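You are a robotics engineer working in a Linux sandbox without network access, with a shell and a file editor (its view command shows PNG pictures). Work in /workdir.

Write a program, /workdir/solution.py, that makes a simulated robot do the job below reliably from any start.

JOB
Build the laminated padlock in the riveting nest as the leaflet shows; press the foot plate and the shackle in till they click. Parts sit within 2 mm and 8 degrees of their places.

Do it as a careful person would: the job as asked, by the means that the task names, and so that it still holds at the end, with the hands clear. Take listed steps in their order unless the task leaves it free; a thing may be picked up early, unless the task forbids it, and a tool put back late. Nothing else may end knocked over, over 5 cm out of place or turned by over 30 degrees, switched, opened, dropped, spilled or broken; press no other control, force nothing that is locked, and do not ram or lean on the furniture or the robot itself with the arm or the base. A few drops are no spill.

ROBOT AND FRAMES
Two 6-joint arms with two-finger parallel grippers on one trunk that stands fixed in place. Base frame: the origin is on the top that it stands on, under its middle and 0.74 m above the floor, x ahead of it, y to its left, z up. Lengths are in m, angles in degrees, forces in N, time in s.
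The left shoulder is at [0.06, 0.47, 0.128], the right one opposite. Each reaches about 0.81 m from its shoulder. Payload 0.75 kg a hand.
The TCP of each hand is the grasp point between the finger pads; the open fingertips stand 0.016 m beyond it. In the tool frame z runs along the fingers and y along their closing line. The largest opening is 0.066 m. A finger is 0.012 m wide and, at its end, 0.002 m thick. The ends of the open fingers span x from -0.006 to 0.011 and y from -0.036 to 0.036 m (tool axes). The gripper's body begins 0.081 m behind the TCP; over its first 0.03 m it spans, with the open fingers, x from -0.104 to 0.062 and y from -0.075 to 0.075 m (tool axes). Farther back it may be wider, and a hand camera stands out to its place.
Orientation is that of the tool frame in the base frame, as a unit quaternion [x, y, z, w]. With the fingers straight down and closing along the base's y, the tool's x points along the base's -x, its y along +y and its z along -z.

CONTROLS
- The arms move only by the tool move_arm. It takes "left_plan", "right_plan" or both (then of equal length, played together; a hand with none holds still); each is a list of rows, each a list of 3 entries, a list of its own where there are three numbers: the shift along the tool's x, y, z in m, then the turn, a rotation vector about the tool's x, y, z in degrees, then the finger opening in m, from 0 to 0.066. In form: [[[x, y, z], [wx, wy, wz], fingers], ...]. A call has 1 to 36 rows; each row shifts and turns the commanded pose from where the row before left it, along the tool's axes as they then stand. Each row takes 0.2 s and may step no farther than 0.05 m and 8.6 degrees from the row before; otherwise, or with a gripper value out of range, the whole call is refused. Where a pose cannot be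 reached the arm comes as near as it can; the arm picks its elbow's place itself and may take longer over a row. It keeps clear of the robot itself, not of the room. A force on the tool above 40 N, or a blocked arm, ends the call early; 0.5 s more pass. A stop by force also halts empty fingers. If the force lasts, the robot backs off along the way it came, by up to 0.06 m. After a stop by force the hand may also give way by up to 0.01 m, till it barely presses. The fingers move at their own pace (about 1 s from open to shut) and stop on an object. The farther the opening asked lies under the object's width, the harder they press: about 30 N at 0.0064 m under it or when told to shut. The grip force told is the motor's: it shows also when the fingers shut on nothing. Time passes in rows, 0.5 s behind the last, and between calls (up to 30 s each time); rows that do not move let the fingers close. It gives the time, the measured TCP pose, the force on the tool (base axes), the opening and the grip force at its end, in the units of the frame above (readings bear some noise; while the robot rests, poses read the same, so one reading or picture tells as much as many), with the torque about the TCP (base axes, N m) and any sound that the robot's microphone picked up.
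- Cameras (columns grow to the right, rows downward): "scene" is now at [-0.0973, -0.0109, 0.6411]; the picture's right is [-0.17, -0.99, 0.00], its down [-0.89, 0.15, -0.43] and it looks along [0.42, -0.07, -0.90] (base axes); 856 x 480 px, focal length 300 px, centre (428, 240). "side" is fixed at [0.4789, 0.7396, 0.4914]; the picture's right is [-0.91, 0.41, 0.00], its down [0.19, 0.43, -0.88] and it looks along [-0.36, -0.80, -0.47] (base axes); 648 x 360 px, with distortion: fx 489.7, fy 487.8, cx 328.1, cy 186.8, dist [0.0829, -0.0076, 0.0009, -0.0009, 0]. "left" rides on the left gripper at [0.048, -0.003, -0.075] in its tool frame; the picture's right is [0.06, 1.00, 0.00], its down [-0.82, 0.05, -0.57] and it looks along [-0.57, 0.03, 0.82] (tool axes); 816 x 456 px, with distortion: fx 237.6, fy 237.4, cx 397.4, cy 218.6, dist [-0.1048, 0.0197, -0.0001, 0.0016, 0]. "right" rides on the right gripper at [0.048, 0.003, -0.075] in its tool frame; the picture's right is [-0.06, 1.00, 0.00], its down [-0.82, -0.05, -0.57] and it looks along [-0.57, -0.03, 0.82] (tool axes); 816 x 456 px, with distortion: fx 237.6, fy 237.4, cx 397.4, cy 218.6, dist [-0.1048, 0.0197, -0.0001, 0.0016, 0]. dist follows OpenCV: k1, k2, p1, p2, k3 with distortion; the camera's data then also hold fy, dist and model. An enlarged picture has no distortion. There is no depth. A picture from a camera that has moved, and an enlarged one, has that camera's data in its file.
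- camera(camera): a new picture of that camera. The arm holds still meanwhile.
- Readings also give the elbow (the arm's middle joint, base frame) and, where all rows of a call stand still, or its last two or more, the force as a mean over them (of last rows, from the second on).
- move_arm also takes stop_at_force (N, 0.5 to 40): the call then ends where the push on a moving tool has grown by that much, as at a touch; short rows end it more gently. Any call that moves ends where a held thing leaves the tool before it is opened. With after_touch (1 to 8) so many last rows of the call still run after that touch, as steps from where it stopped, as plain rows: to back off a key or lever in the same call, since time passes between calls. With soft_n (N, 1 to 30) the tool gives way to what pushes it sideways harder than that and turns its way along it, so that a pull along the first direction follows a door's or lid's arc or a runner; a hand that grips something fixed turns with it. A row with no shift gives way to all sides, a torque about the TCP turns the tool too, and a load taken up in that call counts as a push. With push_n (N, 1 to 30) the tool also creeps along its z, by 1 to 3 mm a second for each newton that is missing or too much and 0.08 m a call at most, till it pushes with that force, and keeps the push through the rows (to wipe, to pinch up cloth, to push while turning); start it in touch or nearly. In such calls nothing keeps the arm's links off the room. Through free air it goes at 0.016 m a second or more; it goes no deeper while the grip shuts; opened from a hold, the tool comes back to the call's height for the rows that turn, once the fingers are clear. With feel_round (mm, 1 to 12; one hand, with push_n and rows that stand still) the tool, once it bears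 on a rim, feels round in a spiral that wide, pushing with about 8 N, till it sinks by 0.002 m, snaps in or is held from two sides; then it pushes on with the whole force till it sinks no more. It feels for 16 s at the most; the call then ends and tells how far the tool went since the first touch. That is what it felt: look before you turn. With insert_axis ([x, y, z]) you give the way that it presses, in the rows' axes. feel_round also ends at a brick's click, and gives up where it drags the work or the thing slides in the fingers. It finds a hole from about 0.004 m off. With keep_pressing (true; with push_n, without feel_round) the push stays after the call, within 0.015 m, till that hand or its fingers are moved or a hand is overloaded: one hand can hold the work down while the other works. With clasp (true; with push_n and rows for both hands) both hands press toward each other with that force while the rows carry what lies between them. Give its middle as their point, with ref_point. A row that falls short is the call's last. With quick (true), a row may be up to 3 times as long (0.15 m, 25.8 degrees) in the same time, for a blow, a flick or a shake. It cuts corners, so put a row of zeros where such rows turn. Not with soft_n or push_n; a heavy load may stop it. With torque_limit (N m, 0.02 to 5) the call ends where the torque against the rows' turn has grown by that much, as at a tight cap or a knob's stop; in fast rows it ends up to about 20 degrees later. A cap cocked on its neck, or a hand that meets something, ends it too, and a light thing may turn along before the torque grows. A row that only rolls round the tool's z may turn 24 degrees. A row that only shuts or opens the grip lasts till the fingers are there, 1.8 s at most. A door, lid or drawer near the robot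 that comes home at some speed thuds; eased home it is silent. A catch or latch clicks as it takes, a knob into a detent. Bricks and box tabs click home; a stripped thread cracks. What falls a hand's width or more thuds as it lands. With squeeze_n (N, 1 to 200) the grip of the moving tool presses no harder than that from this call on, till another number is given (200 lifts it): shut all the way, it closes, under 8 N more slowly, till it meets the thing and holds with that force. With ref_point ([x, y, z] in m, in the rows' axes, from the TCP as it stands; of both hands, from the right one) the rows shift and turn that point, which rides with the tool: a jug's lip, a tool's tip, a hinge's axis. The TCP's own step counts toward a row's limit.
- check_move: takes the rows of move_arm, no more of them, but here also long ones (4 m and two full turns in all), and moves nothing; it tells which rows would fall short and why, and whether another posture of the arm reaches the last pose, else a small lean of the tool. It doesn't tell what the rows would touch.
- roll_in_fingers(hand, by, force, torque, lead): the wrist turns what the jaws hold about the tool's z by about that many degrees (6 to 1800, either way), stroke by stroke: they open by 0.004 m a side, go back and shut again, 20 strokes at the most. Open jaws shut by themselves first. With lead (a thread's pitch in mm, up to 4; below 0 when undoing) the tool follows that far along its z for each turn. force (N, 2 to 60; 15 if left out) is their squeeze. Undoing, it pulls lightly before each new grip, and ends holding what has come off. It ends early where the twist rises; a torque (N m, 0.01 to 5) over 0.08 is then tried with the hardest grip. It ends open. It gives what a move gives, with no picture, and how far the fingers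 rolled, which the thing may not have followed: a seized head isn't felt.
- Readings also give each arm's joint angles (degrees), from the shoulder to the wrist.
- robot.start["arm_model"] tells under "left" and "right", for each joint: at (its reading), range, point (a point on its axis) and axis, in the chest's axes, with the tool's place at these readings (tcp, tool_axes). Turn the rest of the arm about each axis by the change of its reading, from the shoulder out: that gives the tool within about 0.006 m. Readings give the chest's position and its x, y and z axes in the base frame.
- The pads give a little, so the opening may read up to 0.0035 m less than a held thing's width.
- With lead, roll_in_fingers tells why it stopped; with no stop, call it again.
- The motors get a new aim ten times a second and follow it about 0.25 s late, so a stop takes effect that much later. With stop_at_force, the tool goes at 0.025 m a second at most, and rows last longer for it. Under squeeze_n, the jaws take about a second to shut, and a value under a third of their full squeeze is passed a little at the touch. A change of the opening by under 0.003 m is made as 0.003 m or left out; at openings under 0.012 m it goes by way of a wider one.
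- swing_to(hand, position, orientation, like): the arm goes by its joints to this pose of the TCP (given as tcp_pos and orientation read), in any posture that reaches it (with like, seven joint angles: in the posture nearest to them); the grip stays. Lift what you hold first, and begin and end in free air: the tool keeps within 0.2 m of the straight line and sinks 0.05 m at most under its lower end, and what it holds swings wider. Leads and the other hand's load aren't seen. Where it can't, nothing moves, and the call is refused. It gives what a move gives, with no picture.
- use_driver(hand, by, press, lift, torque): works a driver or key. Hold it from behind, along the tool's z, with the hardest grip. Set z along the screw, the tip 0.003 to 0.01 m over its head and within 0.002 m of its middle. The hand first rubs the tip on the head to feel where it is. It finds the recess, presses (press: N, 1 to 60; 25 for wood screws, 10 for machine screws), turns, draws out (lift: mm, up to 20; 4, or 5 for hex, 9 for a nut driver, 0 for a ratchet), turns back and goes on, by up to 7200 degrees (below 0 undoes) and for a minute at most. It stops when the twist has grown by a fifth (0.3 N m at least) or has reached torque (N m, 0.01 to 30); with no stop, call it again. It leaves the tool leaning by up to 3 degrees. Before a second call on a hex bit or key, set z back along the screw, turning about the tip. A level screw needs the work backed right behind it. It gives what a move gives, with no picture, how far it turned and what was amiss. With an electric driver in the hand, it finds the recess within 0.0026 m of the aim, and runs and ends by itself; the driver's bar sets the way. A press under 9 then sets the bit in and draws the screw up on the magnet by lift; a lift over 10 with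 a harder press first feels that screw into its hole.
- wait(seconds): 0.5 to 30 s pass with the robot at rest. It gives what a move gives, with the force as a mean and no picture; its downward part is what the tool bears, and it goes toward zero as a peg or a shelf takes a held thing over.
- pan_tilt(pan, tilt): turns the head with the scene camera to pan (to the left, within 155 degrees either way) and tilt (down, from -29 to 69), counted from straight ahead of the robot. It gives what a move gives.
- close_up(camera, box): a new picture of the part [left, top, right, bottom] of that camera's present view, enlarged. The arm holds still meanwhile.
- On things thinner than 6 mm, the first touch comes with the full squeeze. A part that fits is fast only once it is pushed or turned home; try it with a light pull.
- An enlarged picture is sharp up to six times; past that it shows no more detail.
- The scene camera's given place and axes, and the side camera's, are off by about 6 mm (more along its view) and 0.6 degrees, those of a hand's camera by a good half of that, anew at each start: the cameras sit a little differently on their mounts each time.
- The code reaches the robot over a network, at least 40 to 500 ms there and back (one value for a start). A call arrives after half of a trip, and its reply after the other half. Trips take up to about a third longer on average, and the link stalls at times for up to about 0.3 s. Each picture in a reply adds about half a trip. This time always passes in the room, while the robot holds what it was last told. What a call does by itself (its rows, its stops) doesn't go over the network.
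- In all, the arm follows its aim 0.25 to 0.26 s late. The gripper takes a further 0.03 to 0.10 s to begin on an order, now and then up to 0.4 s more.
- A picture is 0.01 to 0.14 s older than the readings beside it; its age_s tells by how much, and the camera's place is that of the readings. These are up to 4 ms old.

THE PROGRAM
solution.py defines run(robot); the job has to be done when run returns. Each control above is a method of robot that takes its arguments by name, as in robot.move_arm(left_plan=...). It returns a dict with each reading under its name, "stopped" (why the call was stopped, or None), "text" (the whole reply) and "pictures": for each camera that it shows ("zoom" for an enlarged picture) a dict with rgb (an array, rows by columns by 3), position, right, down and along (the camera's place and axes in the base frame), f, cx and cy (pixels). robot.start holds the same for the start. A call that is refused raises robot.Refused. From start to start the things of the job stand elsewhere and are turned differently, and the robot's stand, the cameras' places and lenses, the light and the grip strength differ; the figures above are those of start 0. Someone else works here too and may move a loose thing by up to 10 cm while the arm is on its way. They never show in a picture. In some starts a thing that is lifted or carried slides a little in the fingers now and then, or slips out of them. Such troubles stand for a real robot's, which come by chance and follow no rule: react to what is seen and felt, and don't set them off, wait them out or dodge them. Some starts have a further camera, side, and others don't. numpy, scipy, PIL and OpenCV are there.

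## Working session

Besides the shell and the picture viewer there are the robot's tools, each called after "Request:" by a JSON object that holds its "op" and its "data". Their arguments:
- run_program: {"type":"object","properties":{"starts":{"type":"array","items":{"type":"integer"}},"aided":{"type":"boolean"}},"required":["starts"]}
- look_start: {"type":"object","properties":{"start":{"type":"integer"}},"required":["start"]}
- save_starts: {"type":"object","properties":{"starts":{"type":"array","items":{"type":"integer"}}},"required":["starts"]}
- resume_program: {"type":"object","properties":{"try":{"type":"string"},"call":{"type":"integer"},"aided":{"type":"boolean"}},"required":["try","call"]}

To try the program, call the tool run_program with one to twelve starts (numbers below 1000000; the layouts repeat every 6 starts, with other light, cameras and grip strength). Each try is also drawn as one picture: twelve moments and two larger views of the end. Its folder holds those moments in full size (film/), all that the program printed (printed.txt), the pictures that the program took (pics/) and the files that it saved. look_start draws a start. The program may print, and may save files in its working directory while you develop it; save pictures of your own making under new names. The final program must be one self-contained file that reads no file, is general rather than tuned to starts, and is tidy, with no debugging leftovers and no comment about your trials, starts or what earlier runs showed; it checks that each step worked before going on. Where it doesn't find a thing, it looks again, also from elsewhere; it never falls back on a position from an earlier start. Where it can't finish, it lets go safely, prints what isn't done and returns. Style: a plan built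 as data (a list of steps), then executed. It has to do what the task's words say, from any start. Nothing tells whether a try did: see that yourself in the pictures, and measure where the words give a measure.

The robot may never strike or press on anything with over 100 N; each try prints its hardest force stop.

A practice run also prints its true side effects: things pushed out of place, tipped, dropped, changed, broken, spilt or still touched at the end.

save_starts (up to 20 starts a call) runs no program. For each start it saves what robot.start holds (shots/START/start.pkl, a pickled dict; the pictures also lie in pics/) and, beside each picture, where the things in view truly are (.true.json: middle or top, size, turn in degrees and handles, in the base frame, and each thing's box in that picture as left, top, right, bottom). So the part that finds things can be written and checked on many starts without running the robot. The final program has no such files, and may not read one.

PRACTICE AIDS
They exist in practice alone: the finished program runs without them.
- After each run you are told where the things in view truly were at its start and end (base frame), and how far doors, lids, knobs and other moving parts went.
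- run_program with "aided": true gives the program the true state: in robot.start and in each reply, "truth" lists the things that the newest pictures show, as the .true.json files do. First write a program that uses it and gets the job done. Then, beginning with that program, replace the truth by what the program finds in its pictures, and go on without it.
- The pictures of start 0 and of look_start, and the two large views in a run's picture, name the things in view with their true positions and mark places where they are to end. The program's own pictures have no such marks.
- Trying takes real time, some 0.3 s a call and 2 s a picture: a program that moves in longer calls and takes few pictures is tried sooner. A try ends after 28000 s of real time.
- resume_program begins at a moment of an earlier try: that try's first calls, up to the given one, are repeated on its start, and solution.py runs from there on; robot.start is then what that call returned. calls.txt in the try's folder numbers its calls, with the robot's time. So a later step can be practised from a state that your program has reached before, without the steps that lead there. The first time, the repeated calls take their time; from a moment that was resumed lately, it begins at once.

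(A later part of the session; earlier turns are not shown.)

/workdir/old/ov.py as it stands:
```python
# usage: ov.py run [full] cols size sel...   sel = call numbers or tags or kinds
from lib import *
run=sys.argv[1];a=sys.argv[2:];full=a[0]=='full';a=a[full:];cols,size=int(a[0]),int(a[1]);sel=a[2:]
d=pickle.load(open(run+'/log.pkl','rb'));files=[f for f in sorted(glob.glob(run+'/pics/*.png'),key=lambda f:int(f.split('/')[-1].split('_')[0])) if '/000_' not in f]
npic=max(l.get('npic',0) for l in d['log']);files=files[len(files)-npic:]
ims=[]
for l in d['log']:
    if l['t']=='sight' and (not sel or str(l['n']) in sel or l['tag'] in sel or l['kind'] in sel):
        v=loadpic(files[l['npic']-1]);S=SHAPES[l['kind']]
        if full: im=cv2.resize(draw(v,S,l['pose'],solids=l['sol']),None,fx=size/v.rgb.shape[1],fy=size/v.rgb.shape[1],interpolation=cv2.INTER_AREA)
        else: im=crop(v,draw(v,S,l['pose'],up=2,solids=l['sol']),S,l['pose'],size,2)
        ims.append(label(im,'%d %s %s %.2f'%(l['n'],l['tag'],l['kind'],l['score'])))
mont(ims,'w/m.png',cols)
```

```bash
cd /workdir && sed -n 1,420p src/e_job.py
```

```text
# ---------------------------------------------------------------- the plan

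@dataclass
class Step:
    action: str
    kind: str = ""
    z: float = 0.0          # height of the part's underside when it is home
    x: float = 0.0          # its place along the lock
    square: bool = False    # first centre what stands in the plate below
    shake: bool = False     # centre what stands in this plate before letting go


PLAN = [
    Step("survey"),
    Step("calibrate"),
    Step("put", "bumper", 14),
    Step("put", "foot plate", 16.5),
    Step("press", "foot plate", 16.5),
    Step("put", "bore plate", 20.5),
    Step("put", "bore plate", 24.5),
    Step("put", "core", 20.5),
    Step("put", "bore plate", 28.5, shake=True),
    Step("put", "bore plate", 32.5),
    Step("put", "latch plate", 36.5),
    Step("put", "cam", 36.5),
    Step("put", "dog", 36.5, x=10.4),
    Step("put", "dog", 36.5, x=-10.4),
    Step("put", "latch plate", 40.5, square=True, shake=True),
    Step("put", "latch plate", 44.5),
    Step("put", "shackle plate", 48.5),
    Step("put", "shackle plate", 52.5),
    Step("put", "shackle", 38),
    Step("press", "shackle", 38),
    Step("clear"),
]


@dataclass
class Grasp:
    hand: np.ndarray        # the hand's pose in the part's frame
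    width: float
    builds: bool = True     # if not, the part is set down elsewhere and taken anew


@dataclass
class Handling:
    grasps: list
    guide: str              # the thing that it goes into
    mouth: float            # the height at which its underside gets there
    within: float           # how closely it is aimed
    proud: float = 0.0      # how far it stands above its place till it is pressed
    squeeze: float = 200


def with_leans(*grasps, sideways=0, builds=False):
    """These grasps and leaning ones, for parts that lie close to something tall."""
    return [*grasps, *(Grasp(raised(grasp.hand, (abs(lean) + abs(side)) / 22) @ frame(turn=(side, lean, 0)),
                             grasp.width, builds)
                       for grasp in grasps for lean in (14, -14, 22, -22, 33, -33) for side in {0, sideways, -sideways})]


def crosswise(z, width):
    return Grasp(upright(z=z, yaw=90), width, False)


PLATE = Handling(with_leans(Grasp(upright(z=0.5), 32), crosswise(0.5, 64)), "nest", 60, 0.7)
HANDLING = {
    "bumper": Handling(with_leans(Grasp(upright(z=6.5), 37), Grasp(upright(33.5, 0, 6.5, 90), 2, False)),
                       "nest", 19, 0.6, squeeze=15),
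    "foot plate": Handling(with_leans(Grasp(upright(z=22, yaw=68.2), 58.4), Grasp(upright(z=22, yaw=-68.2), 58.4),
                                      Grasp(upright(z=0.7), 32, False)), "bumper", 26, 0.4, proud=1.2),
    "bore plate": PLATE,
    "latch plate": PLATE,
    "shackle plate": PLATE,
    "core": Handling(with_leans(Grasp(upright(z=9.5), 19), crosswise(9.5, 14), sideways=12), "bore plate", 28.5, 0.5),
    "cam": Handling(with_leans(Grasp(upright(z=5.5), 10), crosswise(5.5, 12), sideways=12), "latch plate", 40.5, 0.4),
    "dog": Handling(with_leans(Grasp(upright(1, 0, 5.5), 14), crosswise(5.5, 8), sideways=12), "latch plate", 40.5, 0.4),
    "shackle": Handling(with_leans(Grasp(upright(z=60), 9.5), builds=True), "nest", 56.5, 0.6, proud=1.2),
}


# ---------------------------------------------------------------- the bench

RACK, STAND = 18.0, 6.0     # heights at which the plates and the shackle wait
CLEAR = 130.0               # what is carried clears everything at this height
SEEN = 0.55                 # the least score of a thing that is there
TILES = list(product((50, 280), (225, -225)))


class Setback(Exception):
    """A step didn't work and may be tried again."""


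@dataclass(eq=False)
class Part:
    kind: str
    pose: np.ndarray

    def solid(self, margin=0.5):
        return carry(self.pose, SHAPES[self.kind].box(margin))

    def body(self):
        """Like solid, without what stands out of its top."""
        shape = SHAPES[self.kind]
        return carry(self.pose, shape.box(0.5) * (1, 1, shape.level / shape.size[2]))

    def top(self):
        a, b, h = SHAPES[self.kind].size
        return carry(self.pose, slab(a / 2, b / 2, h))


def slab(a, b, z):
    """Points all over a level rectangle."""
    return np.array([(x, y, z) for x in np.linspace(-a, a, int(a / 3) + 2) for y in np.linspace(-b, b, int(b / 3) + 2)])


def column(x, y, *tiers):
    """Points round an upright stack of cylinders, each given by its radius and its heights."""
    return np.array([(x + r * np.cos(a), y + r * np.sin(a), z) for r, low, high in tiers
                     for z in np.arange(low, high + 1, 15) for a in np.radians(np.arange(0, 360, 10))])


def arm_base(x, y):
    """Points round an arm's foot and the box behind it."""
    box = [(x - back, y + side, z) for back in range(100, 201, 10) for side in (-65, 65) for z in (15, 50, 85)]
    return np.vstack([column(x, y, (110, 15, 90), (60, 105, 240)), box])


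def waiting(kind):
    """The shape that a part has while it waits, and the heights at which it may lie."""
    if kind == "shackle":
        return "stand", [STAND]
    return kind, [RACK, 0.0] if HANDLING.get(kind) is PLATE else [0.0]


def at_height(pose, eye, z):
    """The pose moved along the line of sight to another height."""
    return frame((pose[:3, 3] - eye) * (z - pose[2, 3]) / (pose[2, 3] - eye[2])) @ pose


def identify(views, counts, known):
    """Finds so many parts of each kind in overviews of the bench, the large ones first."""
    found = []
    for large in (True, False):
        taken, candidates = [part.solid(4) for part in known + found], []
        for (view, middle, reach), kind in product(views, +counts):
            name, heights = waiting(kind)
            shape = SHAPES[name]
            if (shape.size[0] > 30) != large:
                continue
            yaws, cell, count = (np.arange(0, 180, 6), 1.5, 6) if large else (np.arange(0, 180, 15), 1.0, 4)
            for rough in view.search(shape, upright(*middle, heights[0]), reach, yaws, cell, taken, count):
                if rough.score > 0.2:
                    turns = np.arange(-6, 7, 3) if large else np.arange(-90, 90, 6)
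                    closer = view.search(shape, rough.pose, 5, turns, 0.55 * cell, taken)[0]
                    fitted = view.fit(shape, closer.pose, (2, 2, 0.3, 0.2, 0.2, 3), taken, tries=2)
                    candidates.append(((closer.score + fitted.score) / 2, Part(kind, levelled(fitted.pose))))
        for score, part in sorted(candidates, key=lambda candidate: -candidate[0]):
            apart = all(np.hypot(*gap(part.pose, other.pose)[:2]) > (25 if large else 8) for other in found)
            if score > 0.52 and apart and sum(other.kind == part.kind for other in found) < counts[part.kind]:
                found.append(part)
    return found


def clearance(poses, opening, points):
    """The least distance between points and a hand at these poses."""
    solids = [hull(solid) for solid in (finger(opening, 1), finger(opening, -1), BODY)]
    return min(outside(carry(inverse(pose), points), faces).min() for pose in poses for faces in solids)


# ---------------------------------------------------------------- the job

@dataclass
class Load:
    part: Part              # as it lay when it was taken
    grasp: Grasp
    held: np.ndarray        # its pose in the hand's frame


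class Job:
    def __init__(self, robot):
        self.link = Link(robot)
        self.arms = [Arm(self.link, name) for name in ("left", "right")]
        self.arm, self.load = self.arms[0], None
        self.nest, self.loose, self.built, self.clicked = None, [], [], set()
        self.rests = np.zeros((0, 3))       # points on the racks and the stand
        self.posts = np.vstack([column(0, 0, (50, 15, 105), (25, 120, 300)),
                                *(arm_base(*arm.chain.points[0, :2]) for arm in self.arms)])

    def perform(self, step):
        """Carries out a step, starting afresh after a setback."""
        for attempt in range(6):
            try:
                if attempt:
                    self.clear(step)
                return getattr(self, step.action)(step, attempt)
            except (Setback, self.link.robot.Refused) as trouble:
                print(f"{step.action} {step.kind}: {trouble}")
        raise Setback("tried too often")

    # moving about

    def obstacles(self, but=None):
        return np.vstack([self.posts, self.rests] + [part.top() for part in self.loose + self.built if part is not but])

    def travel(self, goal):
        """Goes up, across to above a pose and round the robot's own posts."""
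        arm = self.arm
        height = CLEAR + (max(0, -self.load.held[2, 3]) if self.load else 0)
        if arm.pose()[2, 3] < height - 15:
            arm.move(raised(arm.pose(), height - arm.pose()[2, 3]))
        start, end = arm.angles(), arm.solve(raised(goal, max(0, height - goal[2, 3])))

        def room(*vias):
            stops = [start, *vias, end]
            path = np.vstack([np.linspace(a, b, 8)[1:-1] for a, b in zip(stops, stops[1:])])
            return clearance([arm.pose(angles) for angles in path], WIDE, self.posts)

        needed = min(25, clearance([arm.pose(start), arm.pose(end)], WIDE, self.posts) - 3)
        if room() < needed:
            vias = [(start + end) / 2 + (waist, 0, 0, 0, 0, share * (end - start)[5])
                    for waist in (0, 8, -8, 16, -16, 30, -30) for share in (0, 0.5, -0.5)]
            arm.go(max(vias, key=lambda via: min(room(via), needed + 15)))
        arm.go(end)

    def park(self):
        self.travel(upright(300, 470 * self.arm.side, 200, 180))

    def use(self, arm):
        if arm is not self.arm:
            self.park()
            self.arm = arm

    def natural(self, pose):
        """The pose or its half turn, whichever has the camera's side toward the shoulder."""
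        return facing(pose, self.arm.chain.polar(pose)[0] + 180)

    def clear(self, step=None, attempt=0):
        """Puts back what is held and takes both hands out of the way."""
        if self.load and self.holding():
            self.set_down(self.load.part.pose)
        self.load = None
        for self.arm in sorted(self.arms, key=lambda arm: arm is not self.arm):
            self.park()
            self.arm.grip(WIDE)

    # looking

    def missing(self):
        return Counter(step.kind for step in PLAN if step.action == "put") - Counter(part.kind for part in self.built)

    def head_views(self, pan):
        self.link.call("pan_tilt", pan=pan, tilt=66)
        lens = self.link.call("camera", camera="scene")["pictures"]["scene"]
        for x, y in TILES:
            tile = carry(inverse(camera_pose(lens)), corners((x - 140, y - 245, 0), (x + 140, y + 245, 0)))
            picture = self.link.close_up("scene", lens, tile)
            yield View(picture, camera_pose(picture)), (x, y), (130, 240)

    def hand_views(self):
        for arm, x, y in product(self.arms, (280, 130), (280, 90)):
            self.use(arm)
            self.travel(self.natural(upright(x, y * arm.side, 190, 90)))
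            middle = (x - 20, y * arm.side)
            yield arm.look(carry(upright(*middle), slab(150, 130, 0))), middle, (150, 130)

    def survey(self, step=None, attempt=0, kind=None):
        """Finds the nest and the loose parts, looking from elsewhere too till that kind is among them."""
        self.clear()
        counts = self.missing() + Counter(nest=int(self.nest is None))
        known = self.built + ([] if self.nest is None else [Part("nest", self.nest)])
        for pan in (0, 30, -30, None):
            views = list(self.hand_views() if pan is None else self.head_views(pan))
            found = identify(views, counts, known)
            if any(part.kind == (kind or "nest") for part in found):
                break
        else:
            raise Setback(f"no {kind or 'nest'} in sight")
        self.loose = [part for part in found if part.kind != "nest"]
        if self.nest is None:
            self.nest = next(part.pose for part in found if part.kind == "nest")
            self.rests = np.vstack([carry(self.nest, slab(61, 37, 19))] + [
                carry(part.pose, slab(55, 25, 18) if part.kind == "shackle" else slab(32, 45, -6))
                for part in self.loose if part.pose[2, 3] > 3])

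    def find(self, name, guess, spread, reach, turn):
        """Looks for a shape by the hand's camera."""
        shape = SHAPES[name]
        view = self.arm.look(carry(guess, shape.box(reach + 4)))
        rough = view.search(shape, guess, reach, np.arange(-turn, turn + 1, 3), 1.0 if shape.size[0] > 30 else 0.6)[0]
        return view.fit(shape, rough.pose, spread, tries=36)

    def calibrate(self, step, attempt):
        """Each arm learns what its readings are off by, from seeing the empty nest from several sides."""
        for arm in sorted(self.arms, key=lambda arm: arm is not self.arm):
            self.use(arm)
            nest, count = self.natural(self.nest), 0
            for k, (x, y, z, yaw) in enumerate([(30, 20, 135, 0), (40, 25, 115, 55), (40, -5, 115, -55), (15, 5, 70, 0)]):
                goal = upright(nest[0, 3] + x, nest[1, 3] + y * arm.side, z, yaw_of(nest) + yaw * arm.side)
                if k == 0:
                    self.travel(goal)
                    if not arm.find_fingers():
                        raise Setback("the camera doesn't see the fingers")
                elif k < 3 or count:
                    arm.move(goal)
                match = (self.find("nest", nest, (3, 3, 3, 2, 2, 2), 8, 3) if count > 1 else
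                         self.find("nest", nest, (5, 5, 8, 4, 4, 4), 35, 12))
                if match.score > 0.5:
                    arm.learn(match.pose, nest, (0.5, 0.5, 0.5, 0.3, 0.3, 0.3))
                    count += 1
            if count < 2:
                raise Setback("the hand's camera doesn't find the nest")

    def view_nest(self):
        """A picture of the nest, what hides parts of it, and where the nest is in it."""
        view = self.arm.look(carry(self.nest, corners((-62, -38, 15), (62, 38, 50))))
        solids = [Part(self.load.part.kind, self.arm.pose() @ self.load.held).body()] if self.load else []
        match = view.locate(SHAPES["nest"], [self.nest], (1.5, 1.5, 1.5, 0.5, 0.5, 1), 5, 2,
                            solids + [part.body() for part in self.built])
        return view, solids, match.pose if match.score > SEEN else self.nest

    # taking a part

    def choices(self, kind):
        """The ways to take a part of this kind, the safest first."""
        options = []
        for part in (part for part in self.loose if part.kind == kind):
            points = self.obstacles(but=part)
            for arm, grasp, flip in product(self.arms, HANDLING[kind].grasps, (0, 180)):
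                hand = part.pose @ upright(yaw=flip) @ grasp.hand
                bearing, distance = arm.chain.polar(hand)
                roll = abs(wrap(yaw_of(hand) - bearing - 180))
                body = carry(hand, BODY).min(axis=0)
                if distance < 620 and roll < 165 and body[2] > 12:
                    room = clearance([hand], min(grasp.width + 16, WIDE), points)
                    cost = (4 * max(0, 5 - room, 5 - 2 * room) + max(0, -100 - body[0]) / 8
                            + 20 * (not grasp.builds) + tilt_of(hand) / 4 + 15 * abs(hand[2, 1])
                            + roll / 30 + distance / 50 + (arm is not self.arm))
                    options.append((cost, arm, part, flip, grasp))
        return [option[1:] for option in sorted(options, key=lambda option: option[0])]

    def sight_loose(self, part, pose, far):
        """Where a loose part lies. A large one that lies flat also tells the arm its height and lean."""
        name, heights = waiting(part.kind)
        shape, arm = SHAPES[name], self.arm
        large, reach, turn = shape.size[0] > 30, 22 if far else 4, 12 if far else 3
        spread = (2.5, 2.5, 2.5, 1.2, 1.2, 3) if large else (2, 2, 1.2, 0.6, 0.6, 3)
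        view, matches = arm.look(carry(pose, shape.box(reach + 4))), []
        for z in heights if far else [pose[2, 3]]:
            rough = view.search(shape, levelled(pose, z), reach, np.arange(-turn, turn + 1, 3), 1.0 if large else 0.6)
            matches.append(view.fit(shape, rough[0].pose, spread))
        match = best_of(matches)
        if match.score < SEEN:
            raise Setback("it isn't where it was")
        z = min(heights, key=lambda height: abs(height - match.pose[2, 3]))
        if large and abs(z - match.pose[2, 3]) < 5 and tilt_of(match.pose) < 3:
            from_hand = inverse(arm.pose()) @ match.pose
            arm.learn(match.pose, levelled(match.pose, z), (50, 50, 0.5, 0.35, 0.35, 50))
            return levelled(arm.pose() @ from_hand)
        return levelled(match.pose)

    def holding(self):
        return -3.5 < self.arm.width() - self.load.grasp.width < 2 and self.arm.width() > 0.5

    def take(self, part, flip, grasp):
        arm, pose = self.arm, part.pose @ upright(yaw=flip)
        arm.grip(WIDE)
        self.travel(pose @ grasp.hand @ upright(x=10))
        pose = self.sight_loose(part, pose, True)
        arm.move(raised(pose @ grasp.hand, max(SHAPES[part.kind].size[2] + 12, 25) - grasp.hand[2, 3]))
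        pose = self.sight_loose(part, pose, False)
        arm.grip(grasp.width + 16)
        if arm.land(pose @ grasp.hand, (0.8, 0.6, 0.5))[2] > 2:
            raise Setback("the fingers don't get down beside it")
        arm.rest()
        arm.grip(0, squeeze_n=HANDLING[part.kind].squeeze)
        miss = twist(inverse(pose @ grasp.hand) @ arm.pose())[:3] * (1, 0, 1)
        self.load = Load(Part(part.kind, pose), grasp, inverse(grasp.hand @ frame(miss)))
        self.loose.remove(part)
        if not self.holding():
            arm.grip(grasp.width + 16)
            raise Setback("the fingers didn't close on it")
        arm.move(raised(arm.pose(), 25), free=False)

    def set_down(self, pose):
        arm, load = self.arm, self.load
        goal = pose @ inverse(load.held)
        self.travel(goal)
        arm.land(raised(goal, 22 if load.part.kind == "shackle" else 3), (1, 1, 1))
        arm.move(goal, free=False)
        self.let_go()
        self.loose.append(Part(load.part.kind, pose))

    def let_go(self):
        arm, width = self.arm, self.load.grasp.width
        arm.rest()
        arm.grip(width + (14 if width < 25 else 34))
        self.load = None
        arm.move(raised(arm.pose(), 30), free=False)

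    def free_place(self):
        """A place on the bench with room round it, turned to suit the arm."""
        points, side = self.obstacles()[:, :2], self.arm.side
        x, y = max(product(range(140, 281, 20), range(side * 80, side * 301, side * 20)), key=lambda at: min(
            np.linalg.norm(points - at, axis=1).min(), 75) - np.hypot(at[0] - 200, at[1] - side * 200) / 20)
        return upright(x, y, 0, self.arm.chain.polar(upright(x, y))[0] + 180)

    def fetch(self, kind):
        """Takes a part of this kind in a grip that it can be built in with."""
        for _ in range(3):
            for arm, part, flip, grasp in self.choices(kind)[:12]:
                self.use(arm)
                try:
                    self.take(part, flip, grasp)
                    break
                except self.link.robot.Refused:
                    if self.load:
                        raise
            else:
                raise Setback("none is in reach")
```

```bash
cd /workdir && sed -n 420,600p src/e_job.py; cat w/dev.py; cat mk.sh
```

```text
                raise Setback("none is in reach")
            if grasp.builds:
                return
            place = self.free_place()
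            self.set_down(facing(place, yaw_of(place) - yaw_of(grasp.hand)))
        raise Setback("found no good grip")

    # building it in

    def measure_load(self):
        """Looks at how the part sits in the fingers."""
        arm, load = self.arm, self.load
        if not self.holding():
            raise Setback("it slipped out of the fingers")
        shape = SHAPES[load.part.kind]
        slides = [arm.pose() @ frame((0, 0, drop), (0, pitch, 0)) @ load.held
                  for drop, pitch in product((0, -3, -6, 3), (0, -7, 7, -14, 14))]
        match = arm.look(carry(slides[0], shape.box(7))).locate(shape, slides, (1.5,) * 6, 8, 6)
        if match.score < SEEN:
            raise Setback("it can't be made out in the fingers")
        load.held = inverse(arm.pose()) @ match.pose

    def find_seat(self, step):
        """Where the part is to go, as the hand's camera sees it from where it is."""
        view, solids, nest = self.view_nest()
        guide = next((part for part in self.built[::-1] if part.kind == HANDLING[step.kind].guide), None)
        if guide:
            later = [part.body() for part in self.built[self.built.index(guide) + 1:]]
            guess = nest @ inverse(self.nest) @ guide.pose
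            match = view.locate(SHAPES[guide.kind], [guess], (0.6, 0.6, 0.6, 0.3, 0.3, 0.6), 2, 0, solids + later)
            nest = (match.pose if match.score > SEEN else guess) @ upright(z=-guide.pose[2, 3])
        return facing(levelled(nest @ upright(step.x, 0, step.z)), yaw_of(self.arm.pose() @ self.load.held))

    def above(self, seat):
        """How far the part in the fingers is above its seat."""
        return (self.arm.pose() @ self.load.held)[2, 3] - seat[2, 3]

    def enter(self, step):
        """Brings the part over its seat and a little way in."""
        arm, handling = self.arm, HANDLING[step.kind]
        mouth, seat = handling.mouth - step.z, self.nest @ upright(step.x, 0, step.z)
        ends = [seat @ upright(yaw=flip) for flip in (0, 180)]
        seat = max(ends, key=lambda end: min(clearance([end @ inverse(self.load.held)], 40, self.posts), 40)
                   - abs(wrap(yaw_of(end @ inverse(self.load.held)) - arm.chain.polar(end)[0] - 180)) / 5)
        self.travel(seat @ inverse(self.load.held))
        for k in range(9):
            if k % 3 == 0:
                arm.move(raised(seat, mouth + 12) @ inverse(self.load.held))
                self.measure_load()
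                seat = self.find_seat(step)
            aside = (k > 2) * 0.5 * np.array([np.cos(2.4 * k), np.sin(2.4 * k)])
            touching = arm.solve(seat @ upright(*aside, mouth) @ inverse(self.load.held))
            arm.land(arm.pose(arm.lowered(touching, -2)), (handling.within, handling.within, 0.8))
            arm.sink(min(mouth, 5) + 2)
            if not self.holding():
                raise Setback("it slipped out of the fingers")
            if self.above(seat) < mouth - 1.8:
                return seat
        raise Setback("it doesn't go in")

    def lower(self, step, seat):
        """Takes the part down to where it can be let go, easing it past what stands up from below."""
        arm, handling = self.arm, HANDLING[step.kind]
        stop = max(27 - step.z, 1.8 if step.shake else 0.3) if handling is PLATE else handling.proud + 0.6
        for k in range(8):
            if self.above(seat) > stop + 0.7:
                arm.move(raised(seat, stop) @ inverse(self.load.held), free=False)
            if self.above(seat) < stop + 1.4:
                if step.shake:
                    arm.shake(1.5)
                return
            if k % 2 and not step.square:
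                arm.shake(1 + k / 4, press=2)
            else:
                arm.sink(-3)
                arm.shake(1 + k / 8)
        arm.move(raised(seat, handling.mouth - step.z + 5) @ inverse(self.load.held), free=False)
        raise Setback("it doesn't go down")

    def inspect(self, step):
        """The part's pose if it is at or over its place."""
        arm, seat = self.arm, self.nest @ upright(step.x, 0, step.z)
        shape = SHAPES[step.kind]
        goal = self.natural(self.nest) @ upright(z=max(step.z + shape.size[2] + 18, 70))
        if np.hypot(*gap(arm.pose(), goal)[:2]) > 30:
            self.travel(goal)
        arm.move(goal)
        arm.grip(WIDE)
        view, _, nest = self.view_nest()
        seen = nest @ inverse(self.nest)
        if step.kind == "shackle":
            view = arm.look(carry(seat, shape.box(6)))
        match = view.fit(shape, seen @ seat, (0.7, 0.7, 3, 2, 2, 1.5), tries=36)
        return inverse(seen) @ match.pose if match.score > SEEN and view.tint(shape, match.pose) > 0.3 else None

    def is_home(self, step, pose):
        if pose is None:
            return False
        miss = twist(inverse(self.nest @ upright(step.x, 0, step.z)) @ pose)
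        allowed = 4 if step.kind == "core" else 2.5 + HANDLING[step.kind].proud
        return np.hypot(*miss[:2]) < 2 and -2.5 < miss[2] < allowed and np.hypot(*miss[3:5]) < 4

    def jiggle(self, part):
        """Lifts a plate a little on its rivets and shakes it, which centres what stands in it."""
        arm, goal = self.arm, self.natural(levelled(part.pose)) @ upright(z=1.5)
        self.travel(goal)
        arm.grip(50)
        arm.land(goal, (1, 0.6, 0.5))
        arm.rest()
        arm.grip(0, squeeze_n=10)
        arm.sink(-1)
        arm.shake(1.5)
        arm.rest()
        arm.grip(WIDE)
        arm.move(raised(goal, 30), free=False)

    def put(self, step, attempt):
        clicks = self.link.clicks
        pose = self.inspect(step) if attempt else None
        if not self.is_home(step, pose):
            if step.square:
                self.jiggle(next(part for part in self.built[::-1] if part.kind == step.kind))
            if attempt or all(part.kind != step.kind for part in self.loose):
                self.survey(kind=step.kind)
            self.fetch(step.kind)
            self.lower(step, self.enter(step))
            self.let_go()
            pose = self.inspect(step)
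        if self.link.clicks > clicks:
            self.clicked.add(step.kind)
        if not self.is_home(step, pose):
            raise Setback("it doesn't sit in its place")
        self.built.append(Part(step.kind, levelled(pose, step.z)))

    def press(self, step, attempt):
        """Presses on the part's middle with the fingertips till it clicks."""
        if step.kind in self.clicked:
            return
        arm, clicks = self.arm, self.link.clicks
        top = self.natural(self.built[-1].pose) @ (upright(z=72) if step.kind == "shackle" else upright(3, 0, 4))
        if attempt:
            self.travel(top)
        arm.grip(4)
        arm.land(raised(top, 3.5), (1, 0.5, 1))
        arm.sink(4)
        for force in (10, 18, 25, 30):
            if self.link.clicks == clicks:
                arm.rows(np.zeros((6, 6)), push_n=force)
        arm.move(raised(top, 45), free=False)
        arm.grip(WIDE)
        if self.link.clicks == clicks:
            raise Setback("it doesn't click")
        self.clicked.add(step.kind)


def run(robot):
    job = Job(robot)
    for number, step in enumerate(PLAN):
        try:
            job.perform(step)
        except Setback:
            with suppress(Setback):
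                job.perform(PLAN[-1])
            print("Not done:", ", ".join(f"{rest.action} {rest.kind}".strip() for rest in PLAN[number:]))
            return
    print("The padlock is built.")


# ---- development hooks
import pickle, time, sys, traceback
LOG=[];NP=[0];BASE=[0];VERBOSE=[]
np.set_printoptions(precision=1,suppress=True,linewidth=200)
def ncalls(): return BASE[0]+sum(l['t']=='call' for l in LOG)
def say(*a): VERBOSE.append('%d '%ncalls()+' '.join(str(x) for x in a))
_call=Link.call
def call(self,control,**kw):
    try: r=_call(self,control,**kw)
    except self.robot.Refused as e:
        say('REFUSED',control,e);LOG.append(dict(t='refused',control=control,kw=kw));raise
    if r['pictures']: NP[0]+=1
    LOG.append(dict(t='call',control=control,kw={k:v for k,v in kw.items() if not k.endswith('_plan')},npic=NP[0],r={k:v for k,v in r.items() if k not in('pictures','text') and (k!='truth' or r['pictures'])}))
    if r['stopped']: say('STOPPED',r['stopped']);print('STOPPED',ncalls(),r['stopped'])
    if r.get('heard'): say('HEARD',r['heard'])
    return r
Link.call=call
_go=Arm.go
def go(self,angles,free=True):
    q0=self.angles();lead=self.lead.copy()
    _go(self,angles,free)
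    LOG.append(dict(t='move',arm=self.name,q0=q0,goal=angles,q=self.angles(),aim=self.aim.copy(),lead=lead,free=free,miss=twist(inverse(self.pose(angles))@self.pose()),n=ncalls()))
Arm.go=go
_vinit=View.__init__
def vinit(self,picture,camera,solids=()):
    _vinit(self,picture,camera,solids);self.n=ncalls();self.key=(picture['f'],picture['cx'],picture['cy'],list(picture['position']))
View.__init__=vinit
_fit=View.fit
def fit(self,shape,guess,spread,solids=(),tries=24):
    m=_fit(self,shape,guess,spread,solids,tries);f=sys._getframe(1)
    while f.f_code.co_name in('locate','<listcomp>','<genexpr>'): f=f.f_back
    tag=f.f_code.co_name
    kind=next((k for k,s in SHAPES.items() if s is shape),'fingers')
    LOG.append(dict(t='sight',kind=kind,guess=guess,pose=m.pose,score=m.score,sol=[*self.solids,*solids],camera=self.camera,spread=spread,tag=tag,n=self.n,key=self.key))
    if tag!='identify': say(' ',tag,kind,'%.2f'%m.score,twist(inverse(guess)@m.pose))
    return m
View.fit=fit
def traced(cls,name,fmt):
    f=getattr(cls,name)
    def g(self,*a,**k):
        r=f(self,*a,**k);t=fmt(self,r,*a,**k)
        if t is not None: say(' ',name,t)
        return r
    setattr(cls,name,g)
traced(Arm,'land',lambda s,r,*a,**k:r)
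traced(View,'tint',lambda s,r,*a:'%.2f'%r)
traced(Arm,'shake',lambda s,r,*a,**k:(a,k))
traced(Job,'above',lambda s,r,seat:twist(inverse(seat)@s.arm.pose()@s.load.held))
traced(Job,'holding',lambda s,r:None if r else 'NO %.1f'%s.arm.width())
traced(Job,'measure_load',lambda s,r:(twist(s.load.held@s.load.grasp.hand),round(s.arm.width(),1)))
traced(Job,'survey',lambda s,r,*a,**k:' '.join('%s(%d,%d,%d)'%(p.kind[:2]+p.kind[-2:],*p.pose[:2,3],yaw_of(p.pose)) for p in [Part('nest',s.nest)]+s.loose))
traced(Job,'calibrate',lambda s,r,*a:[x.error for x in s.arms])
_take=Job.take
def take(self,part,flip,grasp):
    h=part.pose@upright(yaw=flip)@grasp.hand;b,d=self.arm.chain.polar(h)
    say('TAKE',self.arm.name,part.kind,part.pose[:2,3],'r%d roll%d lean%d side%d'%(d,wrap(yaw_of(h)-b-180),tilt_of(h),57*h[2,1]),'w',grasp.width,grasp.builds,'room %.0f'%clearance([h],min(grasp.width+16,WIDE),self.obstacles(part)))
    _take(self,part,flip,grasp)
Job.take=take
_setback=Setback.__init__
def setback(self,*a): say('SETBACK',*a);_setback(self,*a)
Setback.__init__=setback
def enc(o,memo):
    if isinstance(o,(Job,Link,Arm,Chain,Part,Load,Grasp)):
        if id(o) in memo: return('REF',id(o))
        memo.add(id(o));return('OBJ',id(o),type(o).__name__,{k:enc(v,memo) for k,v in o.__dict__.items() if k!='robot'})
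    if isinstance(o,dict): return {k:(np.zeros(v.shape[:2]+(0,)) if k=='rgb' else enc(v,memo)) for k,v in o.items() if k not in('truth','text')}
    if isinstance(o,list): return [enc(v,memo) for v in o]
    return o
def dec(o,memo):
    if isinstance(o,tuple) and o and isinstance(o[0],str):
        if o[0]=='REF': return memo[o[1]]
        if o[0]=='OBJ':
            x=memo[o[1]]=object.__new__(globals()[o[2]]);x.__dict__.update({k:dec(v,memo) for k,v in o[3].items()});return x
    if isinstance(o,dict): return {k:dec(v,memo) for k,v in o.items()}
    if isinstance(o,list): return [dec(v,memo) for v in o]
    return o
STATES={}
_perform=Job.perform
def perform(self,step):
    i=[k for k,s in enumerate(PLAN) if s is step][0]
    if i<FIRST[0] or i>LAST[0]: return
    STATES[i]=(ncalls(),pickle.dumps(enc(self,set())));say('STEP',i,step.action,step.kind,step.z,'t=%d cpu=%d'%(self.link.state['clock'],time.process_time()))
    _perform(self,step)
Job.perform=perform
FIRST=[0];LAST=[99];RESUME=[None]
_init=Job.__init__
def init(self,robot):
    if not RESUME[0]: return _init(self,robot)
    run_,i=RESUME[0];n,blob=pickle.load(open('/workdir/runs/%s/log.pkl'%run_,'rb'))['states'][i]
    self.__dict__.update(dec(pickle.loads(blob),{}).__dict__);self.link.robot=robot;BASE[0]=n;FIRST[0]=i
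    print('restored clock',self.link.state['clock'],robot.start['clock'])
Job.__init__=init
_run=run
def run(robot):
    try: _run(robot)
    except Exception: say(traceback.format_exc());print(traceback.format_exc()[-500:])
    finally:
        pickle.dump(dict(log=LOG,states=STATES,start={k:v for k,v in robot.start.items() if k!='pictures'}),open('log.pkl','wb'))
        open('trace.txt','w').write('\n'.join(VERBOSE)+'\n')
#!/bin/bash
# usage: mk.sh file...   (library + dev hooks + experiment)
cd /workdir; cat src/[a-e]_*.py w/dev.py "$@" > solution.py; python3 -c "import ast;ast.parse(open('solution.py').read())"
```

```bash
cd /workdir && cat w/lib.py w/t33.py w/ov.py; ls w runs old
```

```text
import sys,glob,json,pickle,os
sys.path.insert(0,'/workdir/w')
from mont import mont
from plot import plot
for f in sorted(glob.glob('/workdir/src/[a-e]_*.py')): exec(compile(open(f).read(),f,'exec'))
np.set_printoptions(precision=2,suppress=True,linewidth=200)
def loadpic(f,camera=None,solids=()):
    d=json.load(open(f[:-4]+'.json'));d['rgb']=cv2.imread(f)[:,:,::-1].copy();v=View(d,camera_pose(d) if camera is None else camera,solids);v.file=f
    return v
def rundir(r): return r if os.path.isdir(r) else sorted(glob.glob('/workdir/runs/%s*'%r))[0]
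_IDX={}
def picfile(run,l):
    if run not in _IDX: _IDX[run]=[(f[:-5]+'.png',json.load(open(f))) for f in sorted(glob.glob(run+'/pics/*zoom.json'),key=lambda f:int(f.split('/')[-1].split('_')[0]))]
    k=l['key'];return min(_IDX[run],key=lambda e:abs(e[1]['f']-k[0])+abs(e[1]['cx']-k[1])+abs(e[1]['cy']-k[2])+1e4*np.abs(np.array(e[1]['position'])-k[3]).sum())[0]
def viewof(run,l): return loadpic(picfile(run,l),l['camera'],l['sol'])
def getlog(run): return pickle.load(open(rundir(run)+'/log.pkl','rb'))
def px(v,P): return v.pixels(carry(inverse(v.camera),P))
def draw(v,shape,pose,im=None,col=(0,0,255),up=1):
    if im is None: im=cv2.resize(v.rgb[:,:,::-1].copy(),None,fx=up,fy=up,interpolation=cv2.INTER_CUBIC)
    c=inverse(v.camera)@pose;P=carry(c,shape.seen_from(inverse(c)[:3,3])[0]);P=P[~hidden(P,v.hulls(()))]
    for u in (v.pixels(P)+.5)*up-.5: cv2.circle(im,(int(round(u[0]*16)),int(round(u[1]*16))),14,col,-1,cv2.LINE_AA,4)
    return im
def crop(v,im,shape,pose,size=400,up=1,margin=2):
    u=px(v,carry(pose,shape.box(margin)))*up;c=(u.min(0)+u.max(0))/2;h=(u.max(0)-u.min(0)).max()/2
    M=np.array([[size/2/h,0,size/2-c[0]*size/2/h],[0,size/2/h,size/2-c[1]*size/2/h]])
    return cv2.warpAffine(im,M,(size,size),flags=cv2.INTER_AREA if h>size/2 else cv2.INTER_LINEAR)
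def label(im,t):
    cv2.putText(im,t,(4,16),0,0.5,(0,255,255),1);return im
import sys,pickle
src=open('/workdir/w/cur.py').read()+open('/workdir/w/dev.py').read()
exec(src)
import time
for run_,i,kind in (('029_start16',13,'dog'),('029_start15',13,'dog'),('029_start15',15,'latch plate'),('029_start15',2,'bumper'),('029_start15',3,'foot plate')):
    job=dec(pickle.loads(pickle.load(open('/workdir/runs/%s/log.pkl'%run_,'rb'))['states'][i][1]),{})
    job.posts=np.vstack([column(0, 0, (50, 15, 105), (25, 120, 300)),*(arm_base(*arm.chain.points[0, :2]) for arm in job.arms)])
    t=time.time();ch=job.choices(kind);print(run_,kind,len(ch),time.time()-t)
    for arm,part,flip,g in ch[:5]:
        h=part.pose@upright(yaw=flip)@g.hand;b,d=arm.chain.polar(h)
        print('  ',arm.name,part.pose[:2,3],'r%d roll%d lean%d side%d'%(d,wrap(yaw_of(h)-b-180),-57*h[2,0],57*h[2,1]),'w',g.width,g.builds,'room %.0f'%clearance([h],min(g.width+16,WIDE),job.obstacles(part)))
# usage: ov.py run [full|raw] cols size sel...   sel = call numbers, tags, kinds or tag:kind ; best fit per picture and kind
from lib import *
run=rundir(sys.argv[1]);a=sys.argv[2:];mode=a.pop(0) if a[0] in('full','raw') else '';cols,size=int(a[0]),int(a[1]);sel=a[2:]
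best={}
for l in getlog(run)['log']:
    if l['t']=='sight' and l['kind']!='fingers' and l['tag']!='identify' and any(s in(str(l['n']),l['tag'],l['kind'],l['tag']+':'+l['kind'],'%d:%s'%(l['n'],l['kind'])) for s in sel):
        k=(l['n'],'' if mode=='raw' else l['kind'])
        if k not in best or l['score']>best[k]['score']: best[k]=l
ims=[]
for l in best.values():
    v=viewof(run,l);S=SHAPES[l['kind']]
    if mode: im=cv2.resize(draw(v,S,l['pose']) if mode=='full' else v.rgb[:,:,::-1].copy(),None,fx=size/v.rgb.shape[1],fy=size/v.rgb.shape[1],interpolation=cv2.INTER_AREA)
    else: im=crop(v,draw(v,S,l['pose'],up=2),S,l['pose'],size,2)
    ims.append(label(im,'%d %s %s %.2f'%(l['n'],l['tag'],l['kind'],l['score'])))
mont(ims,'w/m.png',cols)
old:
dev.py
lib.py
ov.py
src_029
src_033
src_ctx3

runs:
002_start3
003_start0
004_start0
005_start0
005_start6
006_start0
007_start0
008_start1
009_start1
010_start0
011_start0
012_start0
013_start0
014_start0
014_start2
014_start3
014_start7
015_start0
016_start0
017_start0
018_start0
019_start0
020_start0
021_start0
022_start0
023_start0
024_start0
025_start0
026_start0
027_start0
028_start0
029_start12
029_start15
029_start16
030_start16
031_start16
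032_start16
033_start18
033_start19
033_start20
033_start21
033_start22
033_start23
033_start24
033_start25
033_start26
033_start27
033_start28
033_start29
034_start22

w:
a.png
a1.py
a2.py
a3.py
a4.py
a5.py
a6.py
a7.py
a8.py
a9.py
b.png
cal.pkl
cur.py
dev.py
devlib.py
e1.py
e10.py
e11.py
e12.py
e13.py
e14.py
e15.py
e16.py
e17.py
e18.py
e19.py
e2.py
e20.py
e21.py
e22.py
e23.py
e3.py
e4.py
e5.py
e6.py
e7.py
e8.py
jt.py
kin.py
lib.py
m.png
m1.png
mont.py
ov.py
p.png
p0.py
p1.py
par.py
plot.py
sc.png
stat.py
t1.py
t10.py
t11.py
t12.py
t13.py
t14.py
t15.py
t16.py
t17.py
t18.py
t2.py
t3.py
t31.py
t31b.py
t31c.py
t33.py
t35.py
t36.py
t37.py
t38.py
t4.py
t5.py
t6.py
t7.py
t8.py
t9.py
vis0.py
x30.py
x31.py
x32.py
x34.py
```

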